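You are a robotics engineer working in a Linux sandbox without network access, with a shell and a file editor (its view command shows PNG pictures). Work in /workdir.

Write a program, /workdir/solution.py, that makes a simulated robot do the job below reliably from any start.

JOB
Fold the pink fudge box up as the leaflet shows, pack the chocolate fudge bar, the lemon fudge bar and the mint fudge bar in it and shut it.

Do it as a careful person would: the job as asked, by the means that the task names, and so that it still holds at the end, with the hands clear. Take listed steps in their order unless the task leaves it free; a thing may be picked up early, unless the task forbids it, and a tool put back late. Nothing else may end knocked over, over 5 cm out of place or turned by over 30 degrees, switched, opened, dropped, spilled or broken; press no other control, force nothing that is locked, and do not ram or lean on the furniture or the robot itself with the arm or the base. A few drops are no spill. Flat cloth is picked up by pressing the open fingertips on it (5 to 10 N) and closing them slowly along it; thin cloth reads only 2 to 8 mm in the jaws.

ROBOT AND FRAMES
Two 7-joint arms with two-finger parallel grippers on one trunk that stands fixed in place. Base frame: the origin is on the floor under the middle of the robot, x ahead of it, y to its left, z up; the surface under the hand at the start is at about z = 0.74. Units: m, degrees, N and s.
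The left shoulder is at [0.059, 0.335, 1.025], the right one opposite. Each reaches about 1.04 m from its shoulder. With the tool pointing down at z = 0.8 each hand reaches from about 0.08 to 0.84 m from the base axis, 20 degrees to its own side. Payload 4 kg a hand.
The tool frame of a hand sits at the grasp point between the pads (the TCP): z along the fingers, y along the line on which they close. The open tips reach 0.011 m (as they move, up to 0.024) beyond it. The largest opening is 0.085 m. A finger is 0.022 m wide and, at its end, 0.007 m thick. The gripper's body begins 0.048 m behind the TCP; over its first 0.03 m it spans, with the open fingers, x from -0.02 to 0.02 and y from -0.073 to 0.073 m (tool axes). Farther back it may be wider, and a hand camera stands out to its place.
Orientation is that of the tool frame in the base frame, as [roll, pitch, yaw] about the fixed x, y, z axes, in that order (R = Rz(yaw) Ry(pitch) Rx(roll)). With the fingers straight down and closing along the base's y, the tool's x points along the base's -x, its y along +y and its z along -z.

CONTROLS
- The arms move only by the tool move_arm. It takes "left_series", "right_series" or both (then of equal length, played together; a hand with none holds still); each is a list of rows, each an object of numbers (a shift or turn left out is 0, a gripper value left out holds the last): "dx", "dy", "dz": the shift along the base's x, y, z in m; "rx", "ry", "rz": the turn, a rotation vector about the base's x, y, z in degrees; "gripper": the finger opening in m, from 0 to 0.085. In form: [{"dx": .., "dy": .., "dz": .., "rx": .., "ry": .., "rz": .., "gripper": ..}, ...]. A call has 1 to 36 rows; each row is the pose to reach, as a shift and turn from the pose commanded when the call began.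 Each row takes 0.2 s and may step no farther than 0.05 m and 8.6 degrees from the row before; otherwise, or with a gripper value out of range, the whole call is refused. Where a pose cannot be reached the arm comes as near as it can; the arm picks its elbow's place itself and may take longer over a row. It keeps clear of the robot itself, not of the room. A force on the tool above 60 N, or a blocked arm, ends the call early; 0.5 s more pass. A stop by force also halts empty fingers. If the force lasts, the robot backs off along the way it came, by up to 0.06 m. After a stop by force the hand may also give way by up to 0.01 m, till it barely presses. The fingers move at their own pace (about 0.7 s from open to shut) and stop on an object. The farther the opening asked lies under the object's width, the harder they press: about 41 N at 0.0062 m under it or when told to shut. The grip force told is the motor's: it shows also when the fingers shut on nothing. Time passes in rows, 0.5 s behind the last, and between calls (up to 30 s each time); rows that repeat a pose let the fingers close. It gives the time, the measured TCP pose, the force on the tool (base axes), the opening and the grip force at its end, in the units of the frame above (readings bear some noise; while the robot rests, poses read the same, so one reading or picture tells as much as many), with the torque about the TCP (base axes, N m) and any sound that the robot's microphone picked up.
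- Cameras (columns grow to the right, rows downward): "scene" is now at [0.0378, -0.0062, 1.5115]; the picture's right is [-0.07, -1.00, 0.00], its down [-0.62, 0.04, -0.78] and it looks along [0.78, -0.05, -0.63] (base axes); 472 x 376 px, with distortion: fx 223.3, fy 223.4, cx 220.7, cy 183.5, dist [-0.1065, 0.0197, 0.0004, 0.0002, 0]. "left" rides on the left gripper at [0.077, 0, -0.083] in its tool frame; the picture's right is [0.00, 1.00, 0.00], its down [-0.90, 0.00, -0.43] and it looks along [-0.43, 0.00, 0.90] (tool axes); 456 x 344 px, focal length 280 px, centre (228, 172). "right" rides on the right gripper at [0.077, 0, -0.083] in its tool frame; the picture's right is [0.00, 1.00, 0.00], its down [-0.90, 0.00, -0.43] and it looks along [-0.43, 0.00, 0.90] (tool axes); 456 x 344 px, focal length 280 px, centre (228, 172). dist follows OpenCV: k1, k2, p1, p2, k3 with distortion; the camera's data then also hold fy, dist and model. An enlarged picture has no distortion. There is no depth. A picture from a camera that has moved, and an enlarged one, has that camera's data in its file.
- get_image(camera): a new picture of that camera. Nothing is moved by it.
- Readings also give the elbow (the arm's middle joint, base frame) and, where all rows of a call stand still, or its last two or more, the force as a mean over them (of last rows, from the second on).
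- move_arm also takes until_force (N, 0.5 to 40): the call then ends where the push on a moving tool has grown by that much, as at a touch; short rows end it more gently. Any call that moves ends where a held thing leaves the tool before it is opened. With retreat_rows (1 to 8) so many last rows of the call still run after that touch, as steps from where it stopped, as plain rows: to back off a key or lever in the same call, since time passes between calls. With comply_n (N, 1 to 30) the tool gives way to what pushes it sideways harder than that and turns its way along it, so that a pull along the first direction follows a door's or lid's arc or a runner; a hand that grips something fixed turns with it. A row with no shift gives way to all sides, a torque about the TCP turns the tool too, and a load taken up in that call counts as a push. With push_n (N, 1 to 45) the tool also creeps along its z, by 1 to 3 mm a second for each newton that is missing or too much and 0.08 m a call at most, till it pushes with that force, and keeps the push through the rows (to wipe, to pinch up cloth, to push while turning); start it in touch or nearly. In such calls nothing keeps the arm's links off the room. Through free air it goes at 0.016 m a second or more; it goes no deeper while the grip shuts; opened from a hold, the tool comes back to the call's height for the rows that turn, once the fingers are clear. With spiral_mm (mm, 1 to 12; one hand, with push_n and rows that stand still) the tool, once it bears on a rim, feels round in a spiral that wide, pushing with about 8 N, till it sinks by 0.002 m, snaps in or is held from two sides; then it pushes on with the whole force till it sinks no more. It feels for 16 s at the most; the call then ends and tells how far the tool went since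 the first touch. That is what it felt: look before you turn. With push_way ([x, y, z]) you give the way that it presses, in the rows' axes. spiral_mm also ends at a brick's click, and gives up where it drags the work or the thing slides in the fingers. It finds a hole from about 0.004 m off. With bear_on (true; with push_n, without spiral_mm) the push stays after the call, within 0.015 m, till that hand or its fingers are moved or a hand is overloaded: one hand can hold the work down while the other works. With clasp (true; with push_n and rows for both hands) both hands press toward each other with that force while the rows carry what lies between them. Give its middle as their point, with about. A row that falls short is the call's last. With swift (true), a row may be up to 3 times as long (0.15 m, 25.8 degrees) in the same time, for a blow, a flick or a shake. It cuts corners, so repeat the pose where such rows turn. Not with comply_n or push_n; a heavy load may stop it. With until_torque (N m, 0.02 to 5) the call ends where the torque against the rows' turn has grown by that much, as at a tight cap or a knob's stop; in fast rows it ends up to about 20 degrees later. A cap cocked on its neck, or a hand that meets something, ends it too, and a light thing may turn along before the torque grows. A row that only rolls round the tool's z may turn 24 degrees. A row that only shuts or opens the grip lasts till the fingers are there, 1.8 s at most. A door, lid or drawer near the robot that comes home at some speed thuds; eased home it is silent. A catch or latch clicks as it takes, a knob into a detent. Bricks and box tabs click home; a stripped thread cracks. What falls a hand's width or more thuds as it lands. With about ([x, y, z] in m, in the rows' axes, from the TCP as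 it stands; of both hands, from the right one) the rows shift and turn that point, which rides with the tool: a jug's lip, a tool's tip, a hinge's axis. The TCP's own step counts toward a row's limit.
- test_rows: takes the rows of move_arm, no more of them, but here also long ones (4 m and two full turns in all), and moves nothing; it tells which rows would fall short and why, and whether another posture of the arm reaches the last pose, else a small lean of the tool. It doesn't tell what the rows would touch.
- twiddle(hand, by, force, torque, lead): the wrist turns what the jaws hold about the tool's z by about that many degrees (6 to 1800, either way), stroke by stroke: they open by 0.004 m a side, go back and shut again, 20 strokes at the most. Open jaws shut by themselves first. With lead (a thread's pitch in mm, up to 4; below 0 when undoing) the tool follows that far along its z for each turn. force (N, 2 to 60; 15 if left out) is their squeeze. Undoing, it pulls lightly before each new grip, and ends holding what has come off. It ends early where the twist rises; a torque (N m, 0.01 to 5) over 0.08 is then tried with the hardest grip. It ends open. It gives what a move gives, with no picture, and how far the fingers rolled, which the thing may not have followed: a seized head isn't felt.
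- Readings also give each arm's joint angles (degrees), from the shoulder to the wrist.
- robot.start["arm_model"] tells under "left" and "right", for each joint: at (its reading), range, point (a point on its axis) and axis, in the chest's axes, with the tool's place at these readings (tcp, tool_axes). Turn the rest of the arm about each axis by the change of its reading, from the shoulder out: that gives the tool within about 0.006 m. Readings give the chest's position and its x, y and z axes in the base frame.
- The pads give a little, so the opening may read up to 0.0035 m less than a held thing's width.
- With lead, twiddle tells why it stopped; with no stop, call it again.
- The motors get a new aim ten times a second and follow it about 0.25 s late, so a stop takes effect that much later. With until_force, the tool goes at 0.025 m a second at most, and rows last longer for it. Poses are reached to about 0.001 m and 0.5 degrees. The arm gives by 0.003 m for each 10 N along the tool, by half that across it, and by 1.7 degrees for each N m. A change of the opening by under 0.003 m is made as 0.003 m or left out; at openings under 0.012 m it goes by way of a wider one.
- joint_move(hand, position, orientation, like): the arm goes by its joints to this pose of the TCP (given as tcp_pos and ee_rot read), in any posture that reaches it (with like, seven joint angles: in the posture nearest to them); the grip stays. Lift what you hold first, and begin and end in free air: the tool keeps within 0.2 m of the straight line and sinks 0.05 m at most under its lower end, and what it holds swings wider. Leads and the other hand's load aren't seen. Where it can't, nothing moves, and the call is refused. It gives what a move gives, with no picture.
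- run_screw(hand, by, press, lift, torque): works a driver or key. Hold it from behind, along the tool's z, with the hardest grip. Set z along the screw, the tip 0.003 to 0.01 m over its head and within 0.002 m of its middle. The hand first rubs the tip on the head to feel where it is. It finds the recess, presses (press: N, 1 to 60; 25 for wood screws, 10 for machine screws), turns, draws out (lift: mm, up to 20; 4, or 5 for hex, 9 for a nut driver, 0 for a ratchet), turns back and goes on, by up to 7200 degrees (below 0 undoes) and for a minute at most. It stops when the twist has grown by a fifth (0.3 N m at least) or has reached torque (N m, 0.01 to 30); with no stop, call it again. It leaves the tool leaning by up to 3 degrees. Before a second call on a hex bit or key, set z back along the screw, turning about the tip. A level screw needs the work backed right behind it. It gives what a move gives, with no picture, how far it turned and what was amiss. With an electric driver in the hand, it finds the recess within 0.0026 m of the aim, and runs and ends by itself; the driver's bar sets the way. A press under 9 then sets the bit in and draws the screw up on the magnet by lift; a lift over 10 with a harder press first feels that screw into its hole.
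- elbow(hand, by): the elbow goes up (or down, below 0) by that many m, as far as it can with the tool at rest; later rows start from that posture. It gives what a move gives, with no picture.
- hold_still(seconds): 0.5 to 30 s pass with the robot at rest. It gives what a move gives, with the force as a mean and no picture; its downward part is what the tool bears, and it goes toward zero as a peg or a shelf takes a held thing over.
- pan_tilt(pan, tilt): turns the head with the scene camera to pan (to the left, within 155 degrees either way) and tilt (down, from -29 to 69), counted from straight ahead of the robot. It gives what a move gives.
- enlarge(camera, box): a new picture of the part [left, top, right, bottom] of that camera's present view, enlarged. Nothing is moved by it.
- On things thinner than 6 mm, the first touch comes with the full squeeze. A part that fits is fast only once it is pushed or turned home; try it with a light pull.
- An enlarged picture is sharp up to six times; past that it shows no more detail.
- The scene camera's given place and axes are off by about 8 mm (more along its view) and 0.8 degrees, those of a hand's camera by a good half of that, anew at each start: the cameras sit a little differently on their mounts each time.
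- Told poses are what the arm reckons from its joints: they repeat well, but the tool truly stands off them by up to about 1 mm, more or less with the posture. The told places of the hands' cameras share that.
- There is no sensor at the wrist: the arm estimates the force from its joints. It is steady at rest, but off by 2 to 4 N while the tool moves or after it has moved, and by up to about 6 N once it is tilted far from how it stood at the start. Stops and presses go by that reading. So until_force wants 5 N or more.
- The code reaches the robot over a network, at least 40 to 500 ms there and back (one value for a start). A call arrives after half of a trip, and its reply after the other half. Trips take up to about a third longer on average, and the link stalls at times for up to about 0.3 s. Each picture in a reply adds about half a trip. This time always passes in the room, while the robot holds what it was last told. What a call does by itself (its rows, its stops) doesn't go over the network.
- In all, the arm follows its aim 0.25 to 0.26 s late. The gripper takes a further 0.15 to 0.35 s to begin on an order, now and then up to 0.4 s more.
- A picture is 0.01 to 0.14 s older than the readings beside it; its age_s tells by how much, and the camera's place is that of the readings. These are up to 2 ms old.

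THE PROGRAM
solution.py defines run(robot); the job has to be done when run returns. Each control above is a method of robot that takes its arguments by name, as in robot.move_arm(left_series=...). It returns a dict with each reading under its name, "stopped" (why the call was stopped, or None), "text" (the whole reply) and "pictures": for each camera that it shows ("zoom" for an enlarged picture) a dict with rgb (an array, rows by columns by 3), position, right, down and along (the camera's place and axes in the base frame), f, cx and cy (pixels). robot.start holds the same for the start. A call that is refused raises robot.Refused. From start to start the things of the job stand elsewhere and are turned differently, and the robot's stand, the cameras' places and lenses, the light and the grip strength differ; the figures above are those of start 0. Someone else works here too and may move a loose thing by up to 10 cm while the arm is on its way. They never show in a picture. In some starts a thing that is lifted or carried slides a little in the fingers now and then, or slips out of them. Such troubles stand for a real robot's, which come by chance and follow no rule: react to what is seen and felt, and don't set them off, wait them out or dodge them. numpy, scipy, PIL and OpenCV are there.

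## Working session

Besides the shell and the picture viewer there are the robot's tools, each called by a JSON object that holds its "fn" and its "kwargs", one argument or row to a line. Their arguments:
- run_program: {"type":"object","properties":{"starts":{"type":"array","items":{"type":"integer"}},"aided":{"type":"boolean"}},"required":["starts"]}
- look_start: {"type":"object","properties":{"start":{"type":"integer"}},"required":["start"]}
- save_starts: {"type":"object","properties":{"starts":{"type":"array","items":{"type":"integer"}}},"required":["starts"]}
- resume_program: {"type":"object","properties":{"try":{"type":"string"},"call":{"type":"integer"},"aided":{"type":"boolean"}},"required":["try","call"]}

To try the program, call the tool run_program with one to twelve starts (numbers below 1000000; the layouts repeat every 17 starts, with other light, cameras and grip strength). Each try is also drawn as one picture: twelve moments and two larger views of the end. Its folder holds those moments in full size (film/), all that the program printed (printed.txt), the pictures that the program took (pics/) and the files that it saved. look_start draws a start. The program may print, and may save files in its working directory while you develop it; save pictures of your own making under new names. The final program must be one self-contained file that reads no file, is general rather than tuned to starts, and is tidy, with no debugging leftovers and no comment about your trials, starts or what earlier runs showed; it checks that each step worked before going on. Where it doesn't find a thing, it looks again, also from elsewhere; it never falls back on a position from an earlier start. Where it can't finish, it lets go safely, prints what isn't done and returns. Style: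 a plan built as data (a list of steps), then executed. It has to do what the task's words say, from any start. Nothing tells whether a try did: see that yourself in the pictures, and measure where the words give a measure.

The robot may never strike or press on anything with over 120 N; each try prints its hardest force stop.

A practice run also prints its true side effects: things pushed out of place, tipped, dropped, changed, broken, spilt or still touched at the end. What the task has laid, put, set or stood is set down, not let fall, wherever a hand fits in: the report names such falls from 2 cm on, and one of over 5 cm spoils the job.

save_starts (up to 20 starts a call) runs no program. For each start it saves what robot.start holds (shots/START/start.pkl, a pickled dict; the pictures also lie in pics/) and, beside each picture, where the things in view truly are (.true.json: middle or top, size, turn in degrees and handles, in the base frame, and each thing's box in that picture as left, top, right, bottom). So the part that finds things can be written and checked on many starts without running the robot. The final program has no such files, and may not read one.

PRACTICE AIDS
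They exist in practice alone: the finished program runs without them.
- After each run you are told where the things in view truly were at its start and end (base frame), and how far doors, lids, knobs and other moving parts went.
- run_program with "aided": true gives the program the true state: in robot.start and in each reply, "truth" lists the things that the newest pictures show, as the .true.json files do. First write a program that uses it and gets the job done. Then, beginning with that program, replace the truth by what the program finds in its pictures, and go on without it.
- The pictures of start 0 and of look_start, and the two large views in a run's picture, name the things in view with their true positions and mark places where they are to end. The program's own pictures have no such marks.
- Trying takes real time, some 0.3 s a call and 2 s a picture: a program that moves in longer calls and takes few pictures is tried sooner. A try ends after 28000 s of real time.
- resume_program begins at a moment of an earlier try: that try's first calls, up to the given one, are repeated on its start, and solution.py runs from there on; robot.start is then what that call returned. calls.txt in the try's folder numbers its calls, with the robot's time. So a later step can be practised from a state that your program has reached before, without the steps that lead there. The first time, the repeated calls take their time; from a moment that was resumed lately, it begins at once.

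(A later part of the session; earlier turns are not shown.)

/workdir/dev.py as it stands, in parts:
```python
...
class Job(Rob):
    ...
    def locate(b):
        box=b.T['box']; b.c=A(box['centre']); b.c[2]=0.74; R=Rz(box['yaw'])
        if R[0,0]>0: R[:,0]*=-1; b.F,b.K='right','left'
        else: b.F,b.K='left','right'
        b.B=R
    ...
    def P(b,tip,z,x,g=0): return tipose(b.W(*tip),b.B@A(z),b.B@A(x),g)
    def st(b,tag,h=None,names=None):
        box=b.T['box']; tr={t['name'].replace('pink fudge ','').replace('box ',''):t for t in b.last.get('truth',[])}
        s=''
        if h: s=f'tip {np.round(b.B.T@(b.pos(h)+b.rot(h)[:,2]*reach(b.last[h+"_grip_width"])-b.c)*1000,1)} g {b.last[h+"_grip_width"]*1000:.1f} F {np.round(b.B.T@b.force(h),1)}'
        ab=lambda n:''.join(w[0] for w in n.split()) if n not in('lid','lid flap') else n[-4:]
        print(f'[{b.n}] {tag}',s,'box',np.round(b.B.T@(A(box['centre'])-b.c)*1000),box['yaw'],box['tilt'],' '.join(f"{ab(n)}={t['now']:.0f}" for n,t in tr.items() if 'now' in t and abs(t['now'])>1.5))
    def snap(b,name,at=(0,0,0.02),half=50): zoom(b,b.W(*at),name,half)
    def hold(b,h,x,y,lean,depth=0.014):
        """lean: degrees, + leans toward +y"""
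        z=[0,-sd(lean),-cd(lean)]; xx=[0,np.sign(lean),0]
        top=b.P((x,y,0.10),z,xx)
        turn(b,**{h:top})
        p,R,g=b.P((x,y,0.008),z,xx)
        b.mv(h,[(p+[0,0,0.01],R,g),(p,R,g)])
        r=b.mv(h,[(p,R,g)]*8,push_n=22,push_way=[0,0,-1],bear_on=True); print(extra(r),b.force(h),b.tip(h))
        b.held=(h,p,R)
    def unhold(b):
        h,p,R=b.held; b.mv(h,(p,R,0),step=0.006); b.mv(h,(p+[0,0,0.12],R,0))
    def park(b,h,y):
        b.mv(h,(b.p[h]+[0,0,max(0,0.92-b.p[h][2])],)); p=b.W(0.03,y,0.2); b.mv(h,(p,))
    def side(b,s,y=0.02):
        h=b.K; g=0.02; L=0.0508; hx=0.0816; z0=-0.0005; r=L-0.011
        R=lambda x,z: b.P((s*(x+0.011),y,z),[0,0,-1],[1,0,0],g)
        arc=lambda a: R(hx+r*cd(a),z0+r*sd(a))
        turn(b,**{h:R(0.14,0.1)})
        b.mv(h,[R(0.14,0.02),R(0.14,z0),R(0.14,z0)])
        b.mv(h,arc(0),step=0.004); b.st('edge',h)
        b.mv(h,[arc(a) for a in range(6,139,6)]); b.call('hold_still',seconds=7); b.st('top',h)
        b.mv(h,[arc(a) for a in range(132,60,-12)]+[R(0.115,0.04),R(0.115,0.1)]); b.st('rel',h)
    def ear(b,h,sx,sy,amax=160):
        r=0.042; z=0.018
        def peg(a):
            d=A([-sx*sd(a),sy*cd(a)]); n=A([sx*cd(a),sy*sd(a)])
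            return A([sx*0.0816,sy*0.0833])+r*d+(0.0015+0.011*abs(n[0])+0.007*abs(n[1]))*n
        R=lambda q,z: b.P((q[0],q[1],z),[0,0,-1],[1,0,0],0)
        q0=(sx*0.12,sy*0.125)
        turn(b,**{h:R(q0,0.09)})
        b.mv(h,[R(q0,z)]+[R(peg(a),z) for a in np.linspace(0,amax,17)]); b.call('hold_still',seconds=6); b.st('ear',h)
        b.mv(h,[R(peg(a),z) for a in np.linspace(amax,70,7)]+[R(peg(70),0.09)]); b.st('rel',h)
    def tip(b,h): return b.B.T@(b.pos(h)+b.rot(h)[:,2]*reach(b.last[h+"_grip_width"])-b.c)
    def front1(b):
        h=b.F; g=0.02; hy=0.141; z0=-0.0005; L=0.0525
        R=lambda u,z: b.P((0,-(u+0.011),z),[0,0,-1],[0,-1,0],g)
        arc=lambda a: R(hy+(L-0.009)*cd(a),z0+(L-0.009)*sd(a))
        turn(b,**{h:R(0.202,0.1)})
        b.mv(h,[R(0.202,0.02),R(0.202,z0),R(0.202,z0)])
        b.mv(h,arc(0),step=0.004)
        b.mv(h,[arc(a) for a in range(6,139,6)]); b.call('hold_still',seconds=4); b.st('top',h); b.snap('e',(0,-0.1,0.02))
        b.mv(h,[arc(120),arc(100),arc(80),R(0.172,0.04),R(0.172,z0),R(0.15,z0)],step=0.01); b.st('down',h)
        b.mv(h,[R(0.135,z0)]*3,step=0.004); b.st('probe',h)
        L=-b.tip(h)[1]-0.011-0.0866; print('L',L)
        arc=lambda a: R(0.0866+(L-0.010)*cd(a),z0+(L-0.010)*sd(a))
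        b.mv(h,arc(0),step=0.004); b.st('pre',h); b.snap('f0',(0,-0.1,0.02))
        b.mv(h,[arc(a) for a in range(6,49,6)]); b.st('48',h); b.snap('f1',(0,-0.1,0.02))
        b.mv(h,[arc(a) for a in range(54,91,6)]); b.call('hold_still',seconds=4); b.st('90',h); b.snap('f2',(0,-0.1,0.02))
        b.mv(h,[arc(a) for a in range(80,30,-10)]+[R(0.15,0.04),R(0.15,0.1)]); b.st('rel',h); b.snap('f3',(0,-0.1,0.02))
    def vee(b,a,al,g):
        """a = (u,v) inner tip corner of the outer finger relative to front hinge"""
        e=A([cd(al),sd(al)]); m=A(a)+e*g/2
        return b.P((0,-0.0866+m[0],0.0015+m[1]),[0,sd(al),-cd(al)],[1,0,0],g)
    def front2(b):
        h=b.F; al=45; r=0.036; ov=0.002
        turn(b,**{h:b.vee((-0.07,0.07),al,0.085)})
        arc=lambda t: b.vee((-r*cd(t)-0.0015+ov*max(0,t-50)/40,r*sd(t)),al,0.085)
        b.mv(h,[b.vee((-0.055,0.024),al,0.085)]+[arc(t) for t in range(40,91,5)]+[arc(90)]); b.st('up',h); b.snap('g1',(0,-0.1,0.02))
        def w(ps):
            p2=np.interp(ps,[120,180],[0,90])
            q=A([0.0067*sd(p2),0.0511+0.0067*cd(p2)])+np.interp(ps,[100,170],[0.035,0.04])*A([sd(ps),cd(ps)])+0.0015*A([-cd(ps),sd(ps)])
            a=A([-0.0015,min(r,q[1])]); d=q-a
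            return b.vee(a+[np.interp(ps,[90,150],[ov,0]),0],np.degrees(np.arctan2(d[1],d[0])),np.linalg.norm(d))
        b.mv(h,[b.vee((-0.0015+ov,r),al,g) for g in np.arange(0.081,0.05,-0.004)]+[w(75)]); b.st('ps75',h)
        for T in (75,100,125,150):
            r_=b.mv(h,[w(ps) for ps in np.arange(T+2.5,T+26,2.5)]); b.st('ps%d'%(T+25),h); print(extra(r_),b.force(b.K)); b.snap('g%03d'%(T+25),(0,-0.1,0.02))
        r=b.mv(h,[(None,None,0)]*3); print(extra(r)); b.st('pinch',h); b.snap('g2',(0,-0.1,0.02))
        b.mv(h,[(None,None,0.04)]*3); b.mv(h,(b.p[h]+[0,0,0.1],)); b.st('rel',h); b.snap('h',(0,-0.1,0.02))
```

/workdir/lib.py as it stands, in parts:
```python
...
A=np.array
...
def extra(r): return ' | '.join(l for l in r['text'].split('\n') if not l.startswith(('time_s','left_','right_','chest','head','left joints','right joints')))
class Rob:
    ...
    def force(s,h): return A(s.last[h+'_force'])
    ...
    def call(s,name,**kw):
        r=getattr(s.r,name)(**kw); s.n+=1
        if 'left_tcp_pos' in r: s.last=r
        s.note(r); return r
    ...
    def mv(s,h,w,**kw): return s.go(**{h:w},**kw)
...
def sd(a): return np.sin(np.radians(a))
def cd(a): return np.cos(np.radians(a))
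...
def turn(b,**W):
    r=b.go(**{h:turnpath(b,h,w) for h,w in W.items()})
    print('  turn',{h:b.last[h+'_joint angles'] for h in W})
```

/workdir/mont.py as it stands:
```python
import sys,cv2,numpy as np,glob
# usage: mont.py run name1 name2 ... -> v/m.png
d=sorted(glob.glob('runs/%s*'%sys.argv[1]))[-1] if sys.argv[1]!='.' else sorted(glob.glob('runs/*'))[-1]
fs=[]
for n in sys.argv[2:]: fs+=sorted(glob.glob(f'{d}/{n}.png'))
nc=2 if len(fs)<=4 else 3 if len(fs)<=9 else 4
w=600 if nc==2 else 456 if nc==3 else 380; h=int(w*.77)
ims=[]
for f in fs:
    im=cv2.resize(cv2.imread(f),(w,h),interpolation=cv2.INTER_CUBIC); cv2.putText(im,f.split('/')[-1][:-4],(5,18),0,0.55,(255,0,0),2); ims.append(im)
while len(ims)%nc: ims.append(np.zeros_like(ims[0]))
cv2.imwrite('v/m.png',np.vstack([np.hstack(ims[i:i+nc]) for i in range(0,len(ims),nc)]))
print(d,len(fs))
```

View /workdir/v/m.png

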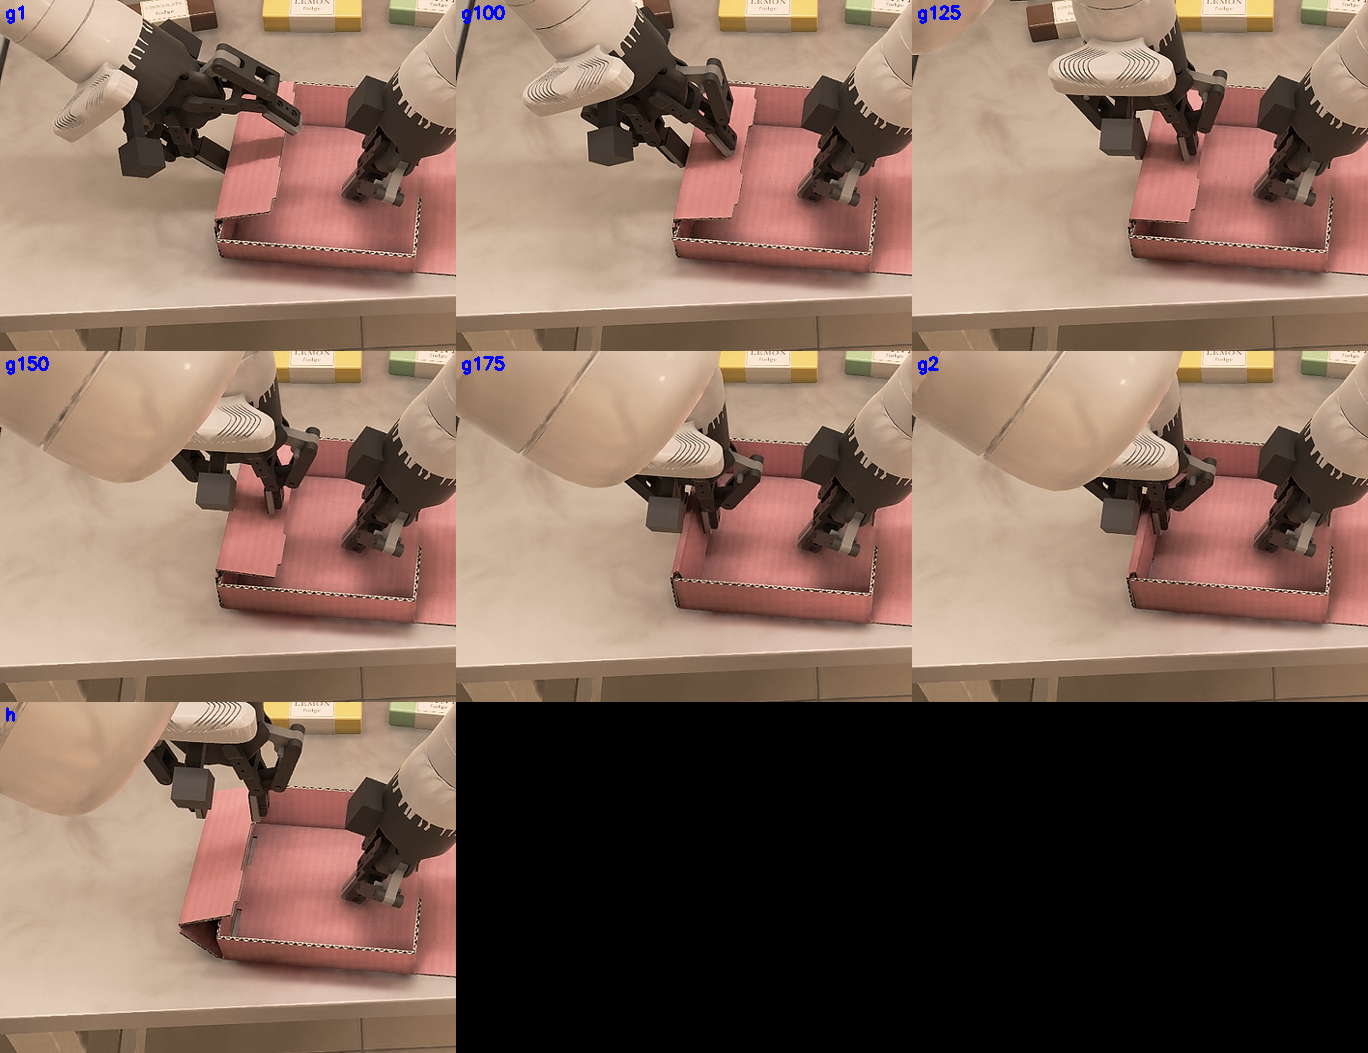

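```bash
cd /workdir
tail -2 runs/025*/calls.txt
python3 - <<'E'
s=open('dev.py').read()
s=s.replace("ov=0.002\n","ov=0.0005\n")
s=s.replace("""        b.mv(h,[(None,None,0.04)]*3); b.mv(h,(b.p[h]+[0,0,0.1],)); b.st('rel',h)""","""        b.mv(h,[(None,None,0.0125)]*3); b.mv(h,[b.vee((-0.0015,0.03),0,0.0125)]*2,step=0.005); b.mv(h,[(None,None,0.008)]*3); b.st('light',h); print(b.last[h+'_grip_force'])
        for i in range(5):
            r=b.mv(h,[(b.p[h]+[0,0,-0.007],)]*2); print(extra(r)); b.st('push',h)
        b.mv(h,[(None,None,0.04)]*3); b.mv(h,(b.p[h]+[0,0,0.1],)); b.st('rel',h)""")
s=s.replace("; b.snap('g%03d'%(T+25),(0,-0.1,0.02))","")
open('dev.py','w').write(s)
E
cat > solution.py <<'E'
import sys
sys.path.insert(0,'/workdir')
from dev import *
def run(robot):
    b=Job(robot)
    b.hold(b.K,0,0.02,25)
    b.front2(); b.unhold(); b.st('end')
E
```

```text
95 244.3 s move_arm
96 245.7 s move_arm
```

{"fn": "resume_program", "kwargs": {
  "try": "runs/025_start16",
  "call": 96,
  "aided": true
}}

```text
start 16: the program ran to its end; ended at 293 s after 27 calls; force stops 0; side effects: none; picture: runs/026_start16/film.png
truly, at the start (base frame, m): pink fudge box middle [0.571, -0.003, 0.741], turned 173.0 degrees; chocolate fudge bar middle [0.808, 0.163, 0.753], turned -80.0 degrees; pink fudge box inside top [0.571, -0.005, 0.743], turned 173.0 degrees; lemon fudge bar middle [0.806, 0.007, 0.753], turned -93.0 degrees; mint fudge bar middle [0.805, -0.129, 0.753], turned -101.0 degrees; pink fudge box inner wall middle [0.593, 0.165, 0.741], turned to -0.0 degrees (shut 90.0, open 0.0); pink fudge box wall top middle [0.589, 0.137, 0.741], turned to -0.0 degrees (shut 90.0, open 0.0); pink fudge box right front ear middle [0.479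, 0.123, 0.741], turned to -0.0 degrees (shut 90.0, open 0.0); pink fudge box front wall middle [0.586, 0.109, 0.741], turned to -0.0 degrees (shut 90.0, open 0.0); letter o tile middle [0.678, 0.493, 0.753], turned -81.0 degrees; pink fudge box right lid wing middle [0.446, -0.211, 0.741], turned to 0.0 degrees (shut 90.0, open 0.0); pink fudge box right back ear middle [0.451, -0.1, 0.741], turned to 0.0 degrees (shut 90.0, open 0.0); pink fudge box left front ear middle [0.692, 0.095, 0.741], turned to -0.0 degrees (shut 90.0, open 0.0); pink fudge box lid middle [0.543, -0.22, 0.741], turned to 0.0 degrees (shut 90.0, open 0.0); letter t tile middle [0.743, 0.493, 0.753], turned -81.0 degrees; pink fudge box back wall middle [0.557, -0.114, 0.741], turned to -0.0 degrees (shut 90.0, open 0.0)
truly, at the end (base frame, m): pink fudge box middle [0.571, -0.003, 0.741], turned 172.0 degrees; chocolate fudge bar middle [0.808, 0.163, 0.753], turned -80.0 degrees; pink fudge box inside top [0.571, -0.005, 0.743], turned 172.0 degrees; lemon fudge bar middle [0.806, 0.007, 0.753], turned -93.0 degrees; mint fudge bar middle [0.805, -0.129, 0.753], turned -101.0 degrees; pink fudge box inner wall middle [0.585, 0.09, 0.796], turned to 78.6 degrees (shut 90.0, open 0.0); pink fudge box wall top middle [0.588, 0.114, 0.785], turned to 31.8 degrees (shut 90.0, open 0.0); pink fudge box front wall middle [0.586, 0.098, 0.762], turned to 52.4 degrees (shut 90.0, open 0.0); pink fudge box right front ear middle [0.527, 0.089, 0.772], turned to 86.6 degrees (shut 90.0, open 0.0); pink fudge box left front ear middle [0.64, 0.073, 0.772], turned to 86.6 degrees (shut 90.0, open 0.0); pink fudge box right back ear middle [0.502, -0.078, 0.772], turned to 88.6 degrees (shut 90.0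, open 0.0); pink fudge box left back ear middle [0.617, -0.092, 0.772], turned to 93.5 degrees (shut 90.0, open 0.0); pink fudge box right side middle [0.486, 0.009, 0.767], turned to 79.6 degrees (shut 90.0, open 0.0); pink fudge box left side middle [0.656, -0.015, 0.767], turned to 80.0 degrees (shut 90.0, open 0.0); pink fudge box back wall middle [0.555, -0.114, 0.742], turned to 0.0 degrees (shut 90.0, open 0.0); pink fudge box lid middle [0.54, -0.22, 0.742], turned to -0.0 degrees (shut 90.0, open 0.0)
truly, parts that move: pink fudge box inner wall turns from 90 (shut) to 0 (open) degrees: -0 at the start, -0 to 123.1 on the way, 78.6 at the end; pink fudge box wall top turns from 90 (shut) to 0 (open) degrees: -0 at the start, -0 to 59.5 on the way, 31.8 at the end; pink fudge box right front ear turns from 90 (shut) to 0 (open) degrees: -0 at the start, -0 to 102.7 on the way, 86.6 at the end; pink fudge box front wall turns from 90 (shut) to 0 (open) degrees: -0 at the start, -0 to 92.3 on the way, 52.4 at the end; pink fudge box right lid wing turns from 90 (shut) to 0 (open) degrees: 0 at the start, 0 to 0 on the way, 0 at the end; pink fudge box right back ear turns from 90 (shut) to 0 (open) degrees: 0 at the start, 0 to 88.8 on the way, 88.6 at the end; pink fudge box left front ear turns from 90 (shut) to 0 (open) degrees: -0 at the start, -0 to 99.4 on the way, 86.6 at the end; pink fudge box lid turns from 90 (shut) to 0 (open) degrees: 0 at the start, -0.3 to 0 on the way, -0 at the end
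  turn {'right': [28.1, 41.3, 15.3, 89.1, -45.3, 49.1, -85.4]}
 [-8.1 -1.8 22.6] [-0.0009  0.019   0.0072]
  turn {'left': [10.7, 53.0, 22.5, 82.3, -63.8, 77.3, -133.7]}
[6] up tip [  0.3 -57.6  68.6] g 85.0 F [-0.7 -4.5  1.3] box [-1. -0.  1.] 172.0 0 iw=70 wt=25 fw=89 rfe=103 lbe=94 rbe=89 ls=80 rs=80
[8] ps75 tip [ -0.3 -70.4  54.8] g 47.6 F [-1.6 -1.9  0.9] box [-1. -0.  1.] 172.0 0 wt=24 iw=70 fw=90 rfe=92 lbe=94 rbe=89 ls=80 rs=80
[9] ps100 tip [ -0.  -69.9  46.9] g 40.6 F [-1.5 -2.3 -0.1] box [-1. -0.  1.] 172.0 0 wt=22 iw=77 fw=90 rfe=92 lbe=94 rbe=89 ls=80 rs=80
 [-6.8 -1.4 22.3]
[10] ps125 tip [ -0.5 -72.5  45.8] g 30.4 F [ 2.8 -6.6 12.4] box [-1. -0.  1.] 172.0 0 wt=16 iw=99 fw=91 rfe=92 lbe=94 rbe=89 ls=82 rs=82
 [-6.2 -1.2 21.5]
[11] ps150 tip [ -1.  -73.8  37. ] g 30.0 F [ 4.9 -3.9 19.1] box [-1. -0.  1.] 172.0 0 wt=26 iw=106 fw=90 rfe=90 lbe=94 rbe=89 ls=83 rs=83
 [-6.3 -1.2 21.6]
[12] ps175 tip [ -1.3 -79.7  26.3] g 17.9 F [ 2.7 -3.5 17.2] box [-1. -0.  1.] 172.0 0 wt=45 iw=116 fw=90 rfe=90 lbe=94 rbe=89 ls=86 rs=86
 [-6.3 -1.3 21.7]

[13] pinch tip [ -1.3 -83.7  17.6] g 9.4 F [-2.  -5.9  6.1] box [-1. -0.  1.] 172.0 0 iw=122 wt=57 fw=91 rfe=90 lbe=94 rbe=89 ls=88 rs=88
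[17] light tip [  0.  -83.2  31.3] g 11.3 F [-1.4 -6.  -2.6] box [-2. -1.  1.] 172.0 0 wt=51 iw=122 fw=90 rfe=90 lbe=94 rbe=89 ls=88 rs=88
11.9

[18] push tip [ -0.  -83.5  31. ] g 10.9 F [ 2.9 -7.2  8.3] box [-2. -1.  1.] 172.0 0 wt=53 iw=122 fw=90 rfe=90 lbe=94 rbe=89 ls=88 rs=88

[19] push tip [ -1.4 -83.6  27.3] g 10.1 F [ 3.7 -7.4 13.6] box [-2. -1.  1.] 172.0 0 wt=56 iw=121 fw=90 rfe=90 lbe=94 rbe=89 ls=88 rs=88

[20] push tip [ -3.  -83.9  20.3] g 9.7 F [ 0.8 -5.8 12.3] box [-2. -1.  1.] 172.0 0 wt=58 iw=120 fw=90 rfe=90 lbe=94 rbe=89 ls=88 rs=88

[21] push tip [ -3.8 -84.   12.3] g 9.7 F [-1.4 -6.7 11. ] box [-2. -1.  1.] 172.0 0 iw=120 fw=90 wt=59 rfe=90 lbe=94 rbe=89 ls=88 rs=88

[22] push tip [ -3.8 -83.9   5.3] g 9.7 F [-0.4 -5.4 11.4] box [-2. -1.  1.] 172.0 0 iw=120 fw=90 wt=60 rfe=90 lbe=94 rbe=89 ls=88 rs=88
[24] rel tip [  0.5 -82.1  99.8] g 40.2 F [-1.3 -1.8 -0.3] box [-2. -1.  1.] 172.0 0 iw=79 lbe=94 rbe=89 wt=32 ls=80 rs=80 fw=53 rfe=87
[27] end  box [0. 0. 1.] 172.0 0 iw=79 wt=32 fw=52 rfe=87 rbe=89 lbe=94 rs=80 ls=80
```

```bash
cd /workdir
python3 - <<'E'
s=open('dev.py').read()
s=s.replace("""b.mv(h,[arc(a) for a in range(6,139,6)]); b.call('hold_still',seconds=7); b.st('top',h)""","""b.mv(h,[arc(a) for a in range(6,157,6)]); b.call('hold_still',seconds=8); b.st('top',h)""")
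s=s.replace("r=0.042; z=0.018","r=0.042; z=0.010").replace("amax=160","amax=155")
s=s[:s.index('    def front1(b):')]
s+='''    def front1(b,ov=0.005):
        h=b.F; g=0.02; hy=0.1377; z0=-0.0005
        R=lambda u,z: b.P((0,-(u+0.011),z),[0,0,-1],[0,-1,0],g)
        turn(b,**{h:R(0.202,0.1)})
        b.mv(h,[R(0.202,0.02),R(0.202,z0),R(0.202,z0)])
        b.mv(h,[R(0.188,z0)]*3,step=0.004); b.st('probe',h)
        L=-b.tip(h)[1]-0.011-hy; print('L',L)
        def arc(a):
            r=L-np.interp(a,[30,60],[ov,0.011]); return R(hy+r*cd(a),z0+r*sd(a))
        b.mv(h,[arc(a) for a in range(0,37,6)]); b.st('36',h)
        b.mv(h,[arc(a) for a in range(42,121,6)]); b.call('hold_still',seconds=4); b.st('top',h); b.snap('e',(0,-0.1,0.02))
        b.mv(h,[arc(100),arc(80),arc(60),R(0.18,0.03),R(0.18,z0),R(0.15,z0)],step=0.01); b.st('down',h)
        b.mv(h,[R(0.132,z0)]*3,step=0.004); b.st('probe',h)
        L=-b.tip(h)[1]-0.011-0.0866; print('L',L)
        arc=lambda a: R(0.0866+(L-0.010)*cd(a),z0+(L-0.010)*sd(a))
        b.mv(h,[arc(a) for a in range(0,91,6)]); b.call('hold_still',seconds=4); b.st('90',h); b.snap('f2',(0,-0.1,0.02))
        b.mv(h,[arc(a) for a in range(80,30,-10)]+[R(0.15,0.04),R(0.15,0.1)]); b.st('rel',h); b.snap('f3',(0,-0.1,0.02))
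    def vee(b,a,al,g):
        """a = (u,v) inner tip corner of the outer finger relative to front hinge"""
        e=A([cd(al),sd(al)]); m=A(a)+e*g/2
        return b.P((0,-0.0866+m[0],0.0015+m[1]),[0,sd(al),-cd(al)],[1,0,0],g)
    def front2(b):
        h=b.F; r=0.034
        def w(ps,du=0,dv=0):
            p2=min(ps,90)
            q=A([0.0067*sd(p2),0.0511+0.0067*cd(p2)])+np.interp(ps,[70,170],[0.031,0.04])*A([sd(ps),cd(ps)])+0.0015*A([-cd(ps),sd(ps)])
            a=A([-0.0015,min(r,q[1])]); d=q-a
            return b.vee(a+[du,dv],np.degrees(np.arctan2(d[1],d[0])),np.linalg.norm(d))
        turn(b,**{h:w(65,-0.07,0.04)})
        b.mv(h,[w(65,-0.07,0.005),w(65,-0.045,0.005)]); b.st('near',h); b.snap('g0',(0,-0.1,0.02))
        b.mv(h,[w(65,-0.02,0.005),w(65)],step=0.004); b.st('up',h); b.snap('g1',(0,-0.1,0.02))
        for T in (65,90,115,140,160):
            r_=b.mv(h,[w(ps) for ps in np.arange(T+2.5,min(T+26,181),2.5)]); b.st('ps%d'%(T+25),h); print(extra(r_),end='')
        r=b.mv(h,[(None,None,0)]*3); print(extra(r)); b.st('pinch',h); b.snap('g2',(0,-0.1,0.02))
        b.mv(h,[(None,None,0.04)]*3); b.mv(h,(b.p[h]+[0,0,0.1],)); b.st('rel',h); b.snap('h',(0,-0.1,0.02))
'''
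open('dev.py','w').write(s)
s=open('lib.py').read()
s=s.replace("    print('  turn',","    if 0: print('  turn',")
open('lib.py','w').write(s)
E
cat > solution.py <<'E'
import sys
sys.path.insert(0,'/workdir')
from dev import *
def run(robot):
    b=Job(robot)
    b.park(b.K,0.2)
    b.hold(b.F,0,-0.02,-35)
    b.side(1); b.side(-1)
    b.ear(b.K,1,1); b.ear(b.K,-1,1); b.park(b.K,0.2)
    b.unhold(); b.park(b.F,-0.2); b.locate()
    b.hold(b.K,0,0.02,25)
    b.ear(b.F,1,-1); b.ear(b.F,-1,-1); b.park(b.F,-0.2); b.snap('d'); b.locate()
    b.front1(); b.front2(); b.unhold(); b.st('end')
E
```

```text
(no output)
```

{"fn": "run_program", "kwargs": {
  "starts": [16],
  "aided": true
}}

```text
start 16: the program ran to its end; ended at 232 s after 78 calls; force stops 1, the hardest at 60 N; side effects: none; picture: runs/027_start16/film.png
truly, at the start (base frame, m): pink fudge box middle [0.571, -0.003, 0.741], turned 173.0 degrees; chocolate fudge bar middle [0.808, 0.163, 0.753], turned -80.0 degrees; pink fudge box inside top [0.571, -0.005, 0.743], turned 173.0 degrees; lemon fudge bar middle [0.806, 0.007, 0.753], turned -93.0 degrees; mint fudge bar middle [0.805, -0.129, 0.753], turned -101.0 degrees; pink fudge box inner wall middle [0.593, 0.165, 0.741], turned to -0.0 degrees (shut 90.0, open 0.0); pink fudge box wall top middle [0.589, 0.137, 0.741], turned to -0.0 degrees (shut 90.0, open 0.0); pink fudge box right front ear middle [0.479, 0.123, 0.741], turned to -0.0 degrees (shut 90.0, open 0.0); pink fudge box front wall middle [0.586, 0.109, 0.741], turned to -0.0 degrees (shut 90.0, open 0.0); letter o tile middle [0.678, 0.493, 0.753], turned -81.0 degrees; pink fudge box right lid wing middle [0.446, -0.211, 0.741], turned to 0.0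 degrees (shut 90.0, open 0.0); pink fudge box right back ear middle [0.451, -0.1, 0.741], turned to 0.0 degrees (shut 90.0, open 0.0); pink fudge box left front ear middle [0.692, 0.095, 0.741], turned to -0.0 degrees (shut 90.0, open 0.0); pink fudge box lid middle [0.543, -0.22, 0.741], turned to 0.0 degrees (shut 90.0, open 0.0); letter t tile middle [0.743, 0.493, 0.753], turned -81.0 degrees; pink fudge box back wall middle [0.557, -0.114, 0.741], turned to -0.0 degrees (shut 90.0, open 0.0)
truly, at the end (base frame, m): pink fudge box middle [0.607, -0.05, 0.741], turned 163.0 degrees; chocolate fudge bar middle [0.808, 0.163, 0.753], turned -80.0 degrees; pink fudge box inside top [0.607, -0.052, 0.743], turned 163.0 degrees; lemon fudge bar middle [0.806, 0.007, 0.753], turned -93.0 degrees; mint fudge bar middle [0.805, -0.129, 0.753], turned -101.0 degrees; pink fudge box front wall middle [0.64, 0.057, 0.742], turned to 0.0 degrees (shut 90.0, open 0.0); pink fudge box right side middle [0.524, -0.025, 0.767], turned to 79.1 degrees (shut 90.0, open 0.0); pink fudge box right front ear middle [0.562, 0.08, 0.768], turned to 10.9 degrees (shut 90.0, open 0.0); pink fudge box wall top middle [0.648, 0.085, 0.742], turned to -0.0 degrees (shut 90.0, open 0.0); pink fudge box left front ear middle [0.73, 0.029, 0.764], turned to -8.8 degrees (shut 90.0, open 0.0); pink fudge box right back ear middle [0.528, -0.108, 0.772], turned to 99.2 degrees (shut 90.0, open 0.0); pink fudge box inner wall middle [0.657, 0.112, 0.742], turned to 0.0 degrees (shut 90.0, open 0.0); pink fudge box left side middle [0.693, -0.077, 0.766], turned to 69.8 degrees (shut 90.0, open 0.0); pink fudge box back wall middle [0.574, -0.158, 0.742], turned to 0.0 degrees (shut 90.0, open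 0.0); pink fudge box left back ear middle [0.665, -0.185, 0.764], turned to -8.5 degrees (shut 90.0, open 0.0); pink fudge box lid middle [0.543, -0.26, 0.742], turned to -0.0 degrees (shut 90.0, open 0.0)
truly, parts that move: pink fudge box inner wall turns from 90 (shut) to 0 (open) degrees: -0 at the start, -0.2 to 1.1 on the way, 0 at the end; pink fudge box wall top turns from 90 (shut) to 0 (open) degrees: -0 at the start, -0.3 to 1.3 on the way, -0 at the end; pink fudge box right front ear turns from 90 (shut) to 0 (open) degrees: -0 at the start, -23.4 to 12.1 on the way, 10.9 at the end; pink fudge box front wall turns from 90 (shut) to 0 (open) degrees: -0 at the start, -0 to 1 on the way, 0 at the end; pink fudge box right lid wing turns from 90 (shut) to 0 (open) degrees: 0 at the start, 0 to 0.1 on the way, 0.1 at the end; pink fudge box right back ear turns from 90 (shut) to 0 (open) degrees: 0 at the start, -23.3 to 169 on the way, 99.2 at the end; pink fudge box left front ear turns from 90 (shut) to 0 (open) degrees: -0 at the start, -26.3 to -0 on the way, -8.8 at the end; pink fudge box lid turns from 90 (shut) to 0 (open) degrees: 0 at the start, -0.2 to 0 on the way, -0 at the end
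 76.1] g 0.0 F [-0.6 -1.9 -0.7] box [-33.  41.   1.] 163.0 0 rs=79 rbe=99 rfe=11 ls=70 lfe=-9 lbe=-8
  STOP stopped in row 4 (left hand): the force on the tool passed its limit a
[50] probe tip [   0.1 -200.6    0.5] g 19.9 F [ 1.  -5.1  2.7] box [-0.  4.  1.] 163.0 0 rs=79 rbe=99 ls=70 rfe=11 lfe=-9 lbe=-8
L 0.05188125373683383
[51] 36 tip [   0.4 -185.8   26.1] g 19.9 F [-0.9 -3.   0.4] box [0. 9. 1.] 163.0 0 rs=79 rbe=99 rfe=11 ls=70 lfe=-9 lbe=-8
[53] top tip [   0.3 -128.5   34.6] g 19.9 F [-1.1 -2.3  1. ] box [0. 9. 1.] 163.0 0 rs=79 rfe=11 rbe=99 lfe=-9 ls=70 lbe=-8
[55] down tip [  -1.6 -164.5    3.4] g 19.9 F [-2.  -5.8  4.9] box [0. 9. 1.] 163.0 0 rs=79 rbe=99 rfe=11 lfe=-9 ls=70 lbe=-8
[56] probe tip [  -1.7 -146.9    3.3] g 19.9 F [-0.4 -4.7  6.4] box [0. 9. 1.] 163.0 0 rs=79 rfe=11 rbe=99 lfe=-9 ls=70 lbe=-8
L 0.0493096829395603
[58] 90 tip [  0.5 -97.5  38.5] g 19.9 F [-0.9 -1.9 -0.1] box [0. 9. 1.] 163.0 0 rs=79 rfe=11 rbe=99 lfe=-9 ls=70 lbe=-8
[60] rel tip [   0.6 -159.9   99.2] g 19.9 F [-0.2 -0.6  0.3] box [0. 9. 1.] 163.0 0 rs=79 rbe=99 rfe=11 ls=70 lfe=-9 lbe=-8
[63] near tip [   0.4 -115.1   58.1] g 48.8 F [-0.8 -1.1 -0.6] box [0. 9. 1.] 163.0 0 rs=79 rfe=11 rbe=99 lfe=-9 ls=70 lbe=-8
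[65] up tip [  0.3 -69.7  52.4] g 48.8 F [-1.8 -0.   0. ] box [0. 9. 1.] 163.0 0 rs=79 rfe=11 rbe=99 lfe=-9 ls=70 lbe=-8
[67] ps90 tip [  0.5 -67.4  45. ] g 46.0 F [-1.6 -1.6 -0.3] box [0. 9. 1.] 163.0 0 rs=79 rfe=11 rbe=99 lfe=-9 ls=70 lbe=-8
stops so far: 1, the hardest at 60 N[68] ps115 tip [  0.3 -67.6  36.8] g 40.2 F [-1.5 -2.1 -0.6] box [0. 9. 1.] 163.0 0 rs=79 rfe=11 rbe=99 lfe=-9 ls=70 lbe=-8
stops so far: 1, the hardest at 60 N[69] ps140 tip [ -0.2 -71.4  25.2] g 33.9 F [-0.1 -0.9  0.2] box [0. 9. 1.] 163.0 0 rs=79 rfe=11 rbe=99 lfe=-9 ls=70 lbe=-8
stops so far: 1, the hardest at 60 N[70] ps165 tip [  0.1 -78.1  14.4] g 20.7 F [ 0.3 -1.8 -1. ] box [0. 9. 1.] 163.0 0 rs=79 rfe=11 rbe=99 lfe=-9 ls=70 lbe=-8
stops so far: 1, the hardest at 60 N[71] ps185 tip [  0.3 -83.5  12.1] g 9.7 F [-1.5 -1.5  0.8] box [0. 9. 1.] 163.0 0 rs=79 rfe=11 rbe=99 lfe=-9 ls=70 lbe=-8
stops so far: 1, the hardest at 60 Nstops so far: 1, the hardest at 60 N
[72] pinch tip [  0.3 -83.4  12.4] g 0.0 F [-1.6 -1.9  0.6] box [0. 9. 1.] 163.0 0 rs=79 rfe=11 rbe=99 lfe=-9 ls=70 lbe=-8
[75] rel tip [  0.3 -83.1 114.8] g 40.2 F [-0.3 -1.8 -0.7] box [0. 9. 1.] 163.0 0 rs=79 rbe=99 rfe=11 ls=70 lfe=-9 lbe=-8
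[78] end  box [0. 9. 1.] 163.0 0 rs=79 rfe=11 lfe=-9 rbe=99 ls=70 lbe=-8
```

```bash
cd /workdir; head -22 runs/027*/printed.txt; python3 mont.py . e 'f[0-9]*' 'g?' h
```

```text
 [-4.7  5.9 21.8] [-0.0007 -0.0194  0.0091]
[9] edge tip [139.   21.2  -1.1] g 20.3 F [9.9 2.  2.5] box [-4.  1.  1.] 173.0 0 
[11] top tip [57.9 18.9 22. ] g 19.5 F [ 6.5  0.3 10.8] box [-8.  0.  1.] 174.0 0 rs=145 rbe=-23 rfe=-23
  STOP stopped in row 3 (right hand): the held thing left the tool; the comma
[13] rel tip [125.6  19.9  99.4] g 18.7 F [ 1.8 -0.3  0.6] box [-8.  0.  1.] 174.0 0 rs=86 rfe=-9 rbe=-9
[16] edge tip [-143.6   25.5    2. ] g 18.3 F [-14.6   1.7  -0.2] box [-1.  1.  1.] 171.0 0 rs=85 rfe=-9 rbe=-9
[18] top tip [-61.8  21.1  23.1] g 19.1 F [-3.9  3.   9.4] box [1. 1. 1.] 171.0 0 ls=146 rs=85 lbe=-26 lfe=-26 rfe=-9 rbe=-9
[19] rel tip [-125.7   19.2   99.5] g 18.7 F [ 1.  -0.8  0.5] box [1. 1. 1.] 171.0 0 ls=86 rs=85 lfe=-11 rfe=-9 lbe=-11 rbe=-9
[22] ear tip [50.1 51.2  9.3] g 0.0 F [-0.5  1.3  0.8] box [-11.  -7.   1.] 176.0 0 rbe=169 rs=81 ls=86 rfe=-9 lfe=-11 lbe=-11
[23] rel tip [ 46.3 108.6  89.5] g 0.0 F [1.1 0.4 0. ] box [-11.  -7.   1.] 176.0 0 rbe=100 ls=86 rs=80 rfe=-9 lfe=-11
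[26] ear tip [-51.1  51.1   9.1] g 0.0 F [0.7 1.4 1.5] box [-11.  -6.   1.] 176.0 0 lbe=-8 ls=69 rs=80 rbe=100 rfe=-9 lfe=-8
[27] rel tip [-46.5 109.2  89.7] g 0.0 F [ 0.8 -0.1  0.1] box [-11.  -6.   1.] 176.0 0 rs=80 ls=69 lbe=-8 rfe=-9 rbe=100 lfe=-8
 [-9.6 -3.6 22.7] [-0.0009  0.0191  0.007 ]
[39] ear tip [ 41.4 -64.5   7.2] g 0.0 F [ -5.8 -23.1  21.5] box [-35.  45.   1.] 164.0 0 rfe=12 rs=90 rbe=99 ls=70 lfe=-9 lbe=-8
[40] rel tip [  46.7 -109.    75.3] g 0.0 F [ 0.7 -0.2  0.3] box [-33.  42.   1.] 163.0 0 rs=79 rfe=11 rbe=99 ls=70 lfe=-9 lbe=-8
[43] ear tip [-51.1 -55.2   2.9] g 0.0 F [ 2.9 -6.8 12.4] box [-33.  42.   1.] 163.0 0 rs=79 rfe=11 rbe=99 lfe=-9 ls=70 lbe=-8
[44] rel tip [ -45.2 -109.3   76.1] g 0.0 F [-0.6 -1.9 -0.7] box [-33.  41.   1.] 163.0 0 rs=79 rbe=99 rfe=11 ls=70 lfe=-9 lbe=-8
  STOP stopped in row 4 (left hand): the force on the tool passed its limit a
[50] probe tip [   0.1 -200.6    0.5] g 19.9 F [ 1.  -5.1  2.7] box [-0.  4.  1.] 163.0 0 rs=79 rbe=99 ls=70 rfe=11 lfe=-9 lbe=-8
L 0.05188125373683383
[51] 36 tip [   0.4 -185.8   26.1] g 19.9 F [-0.9 -3.   0.4] box [0. 9. 1.] 163.0 0 rs=79 rbe=99 rfe=11 ls=70 lfe=-9 lbe=-8
[53] top tip [   0.3 -128.5   34.6] g 19.9 F [-1.1 -2.3  1. ] box [0. 9. 1.] 163.0 0 rs=79 rfe=11 rbe=99 lfe=-9 ls=70 lbe=-8
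runs/027_start16 7
```

View /workdir/v/m.png

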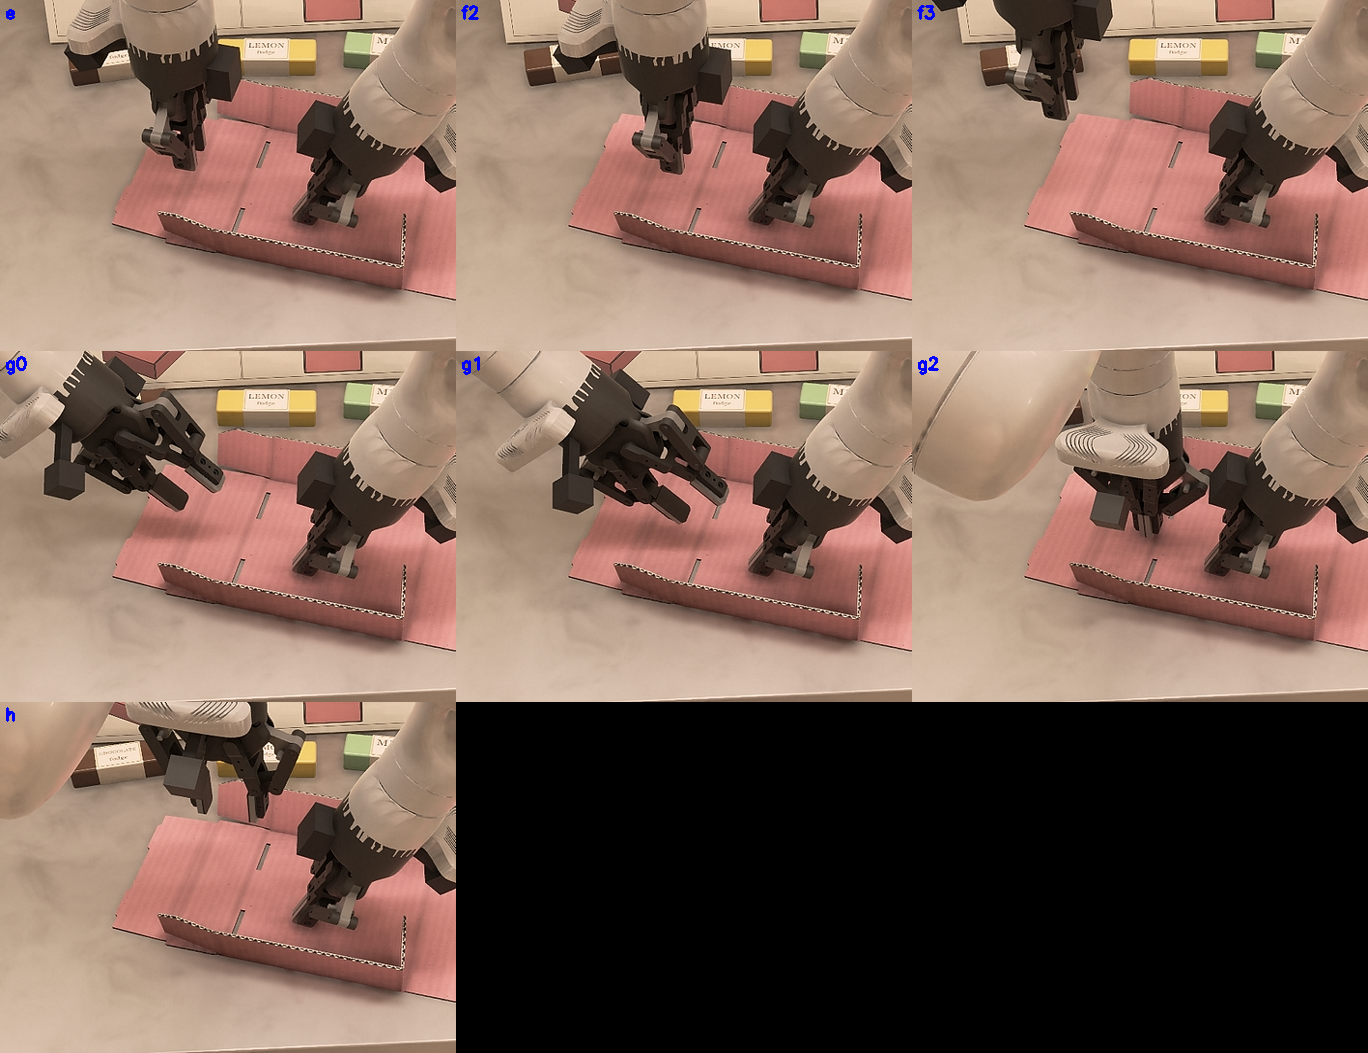

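```bash
cd /workdir
python3 - <<'E'
s=open('dev.py').read()
s=s.replace("r=0.042; z=0.010","r=0.042; z=0.018").replace("amax=155","amax=152").replace("q0=(sx*0.12,sy*0.125)","q0=(sx*0.128,sy*0.125); b.locate()")
s=s.replace("push_n=22","push_n=32").replace("def side(b,s,y=0.02):\n","def side(b,s,y=0.02):\n        b.locate()\n")
s=s.replace("; print(extra(r),b.force(h),b.tip(h))","")
s=s.replace("; print(extra(r_),end='')","; print(extra(r_).replace('stops so far',''),end='')")
open('dev.py','w').write(s)
E
```

```text
(no output)
```

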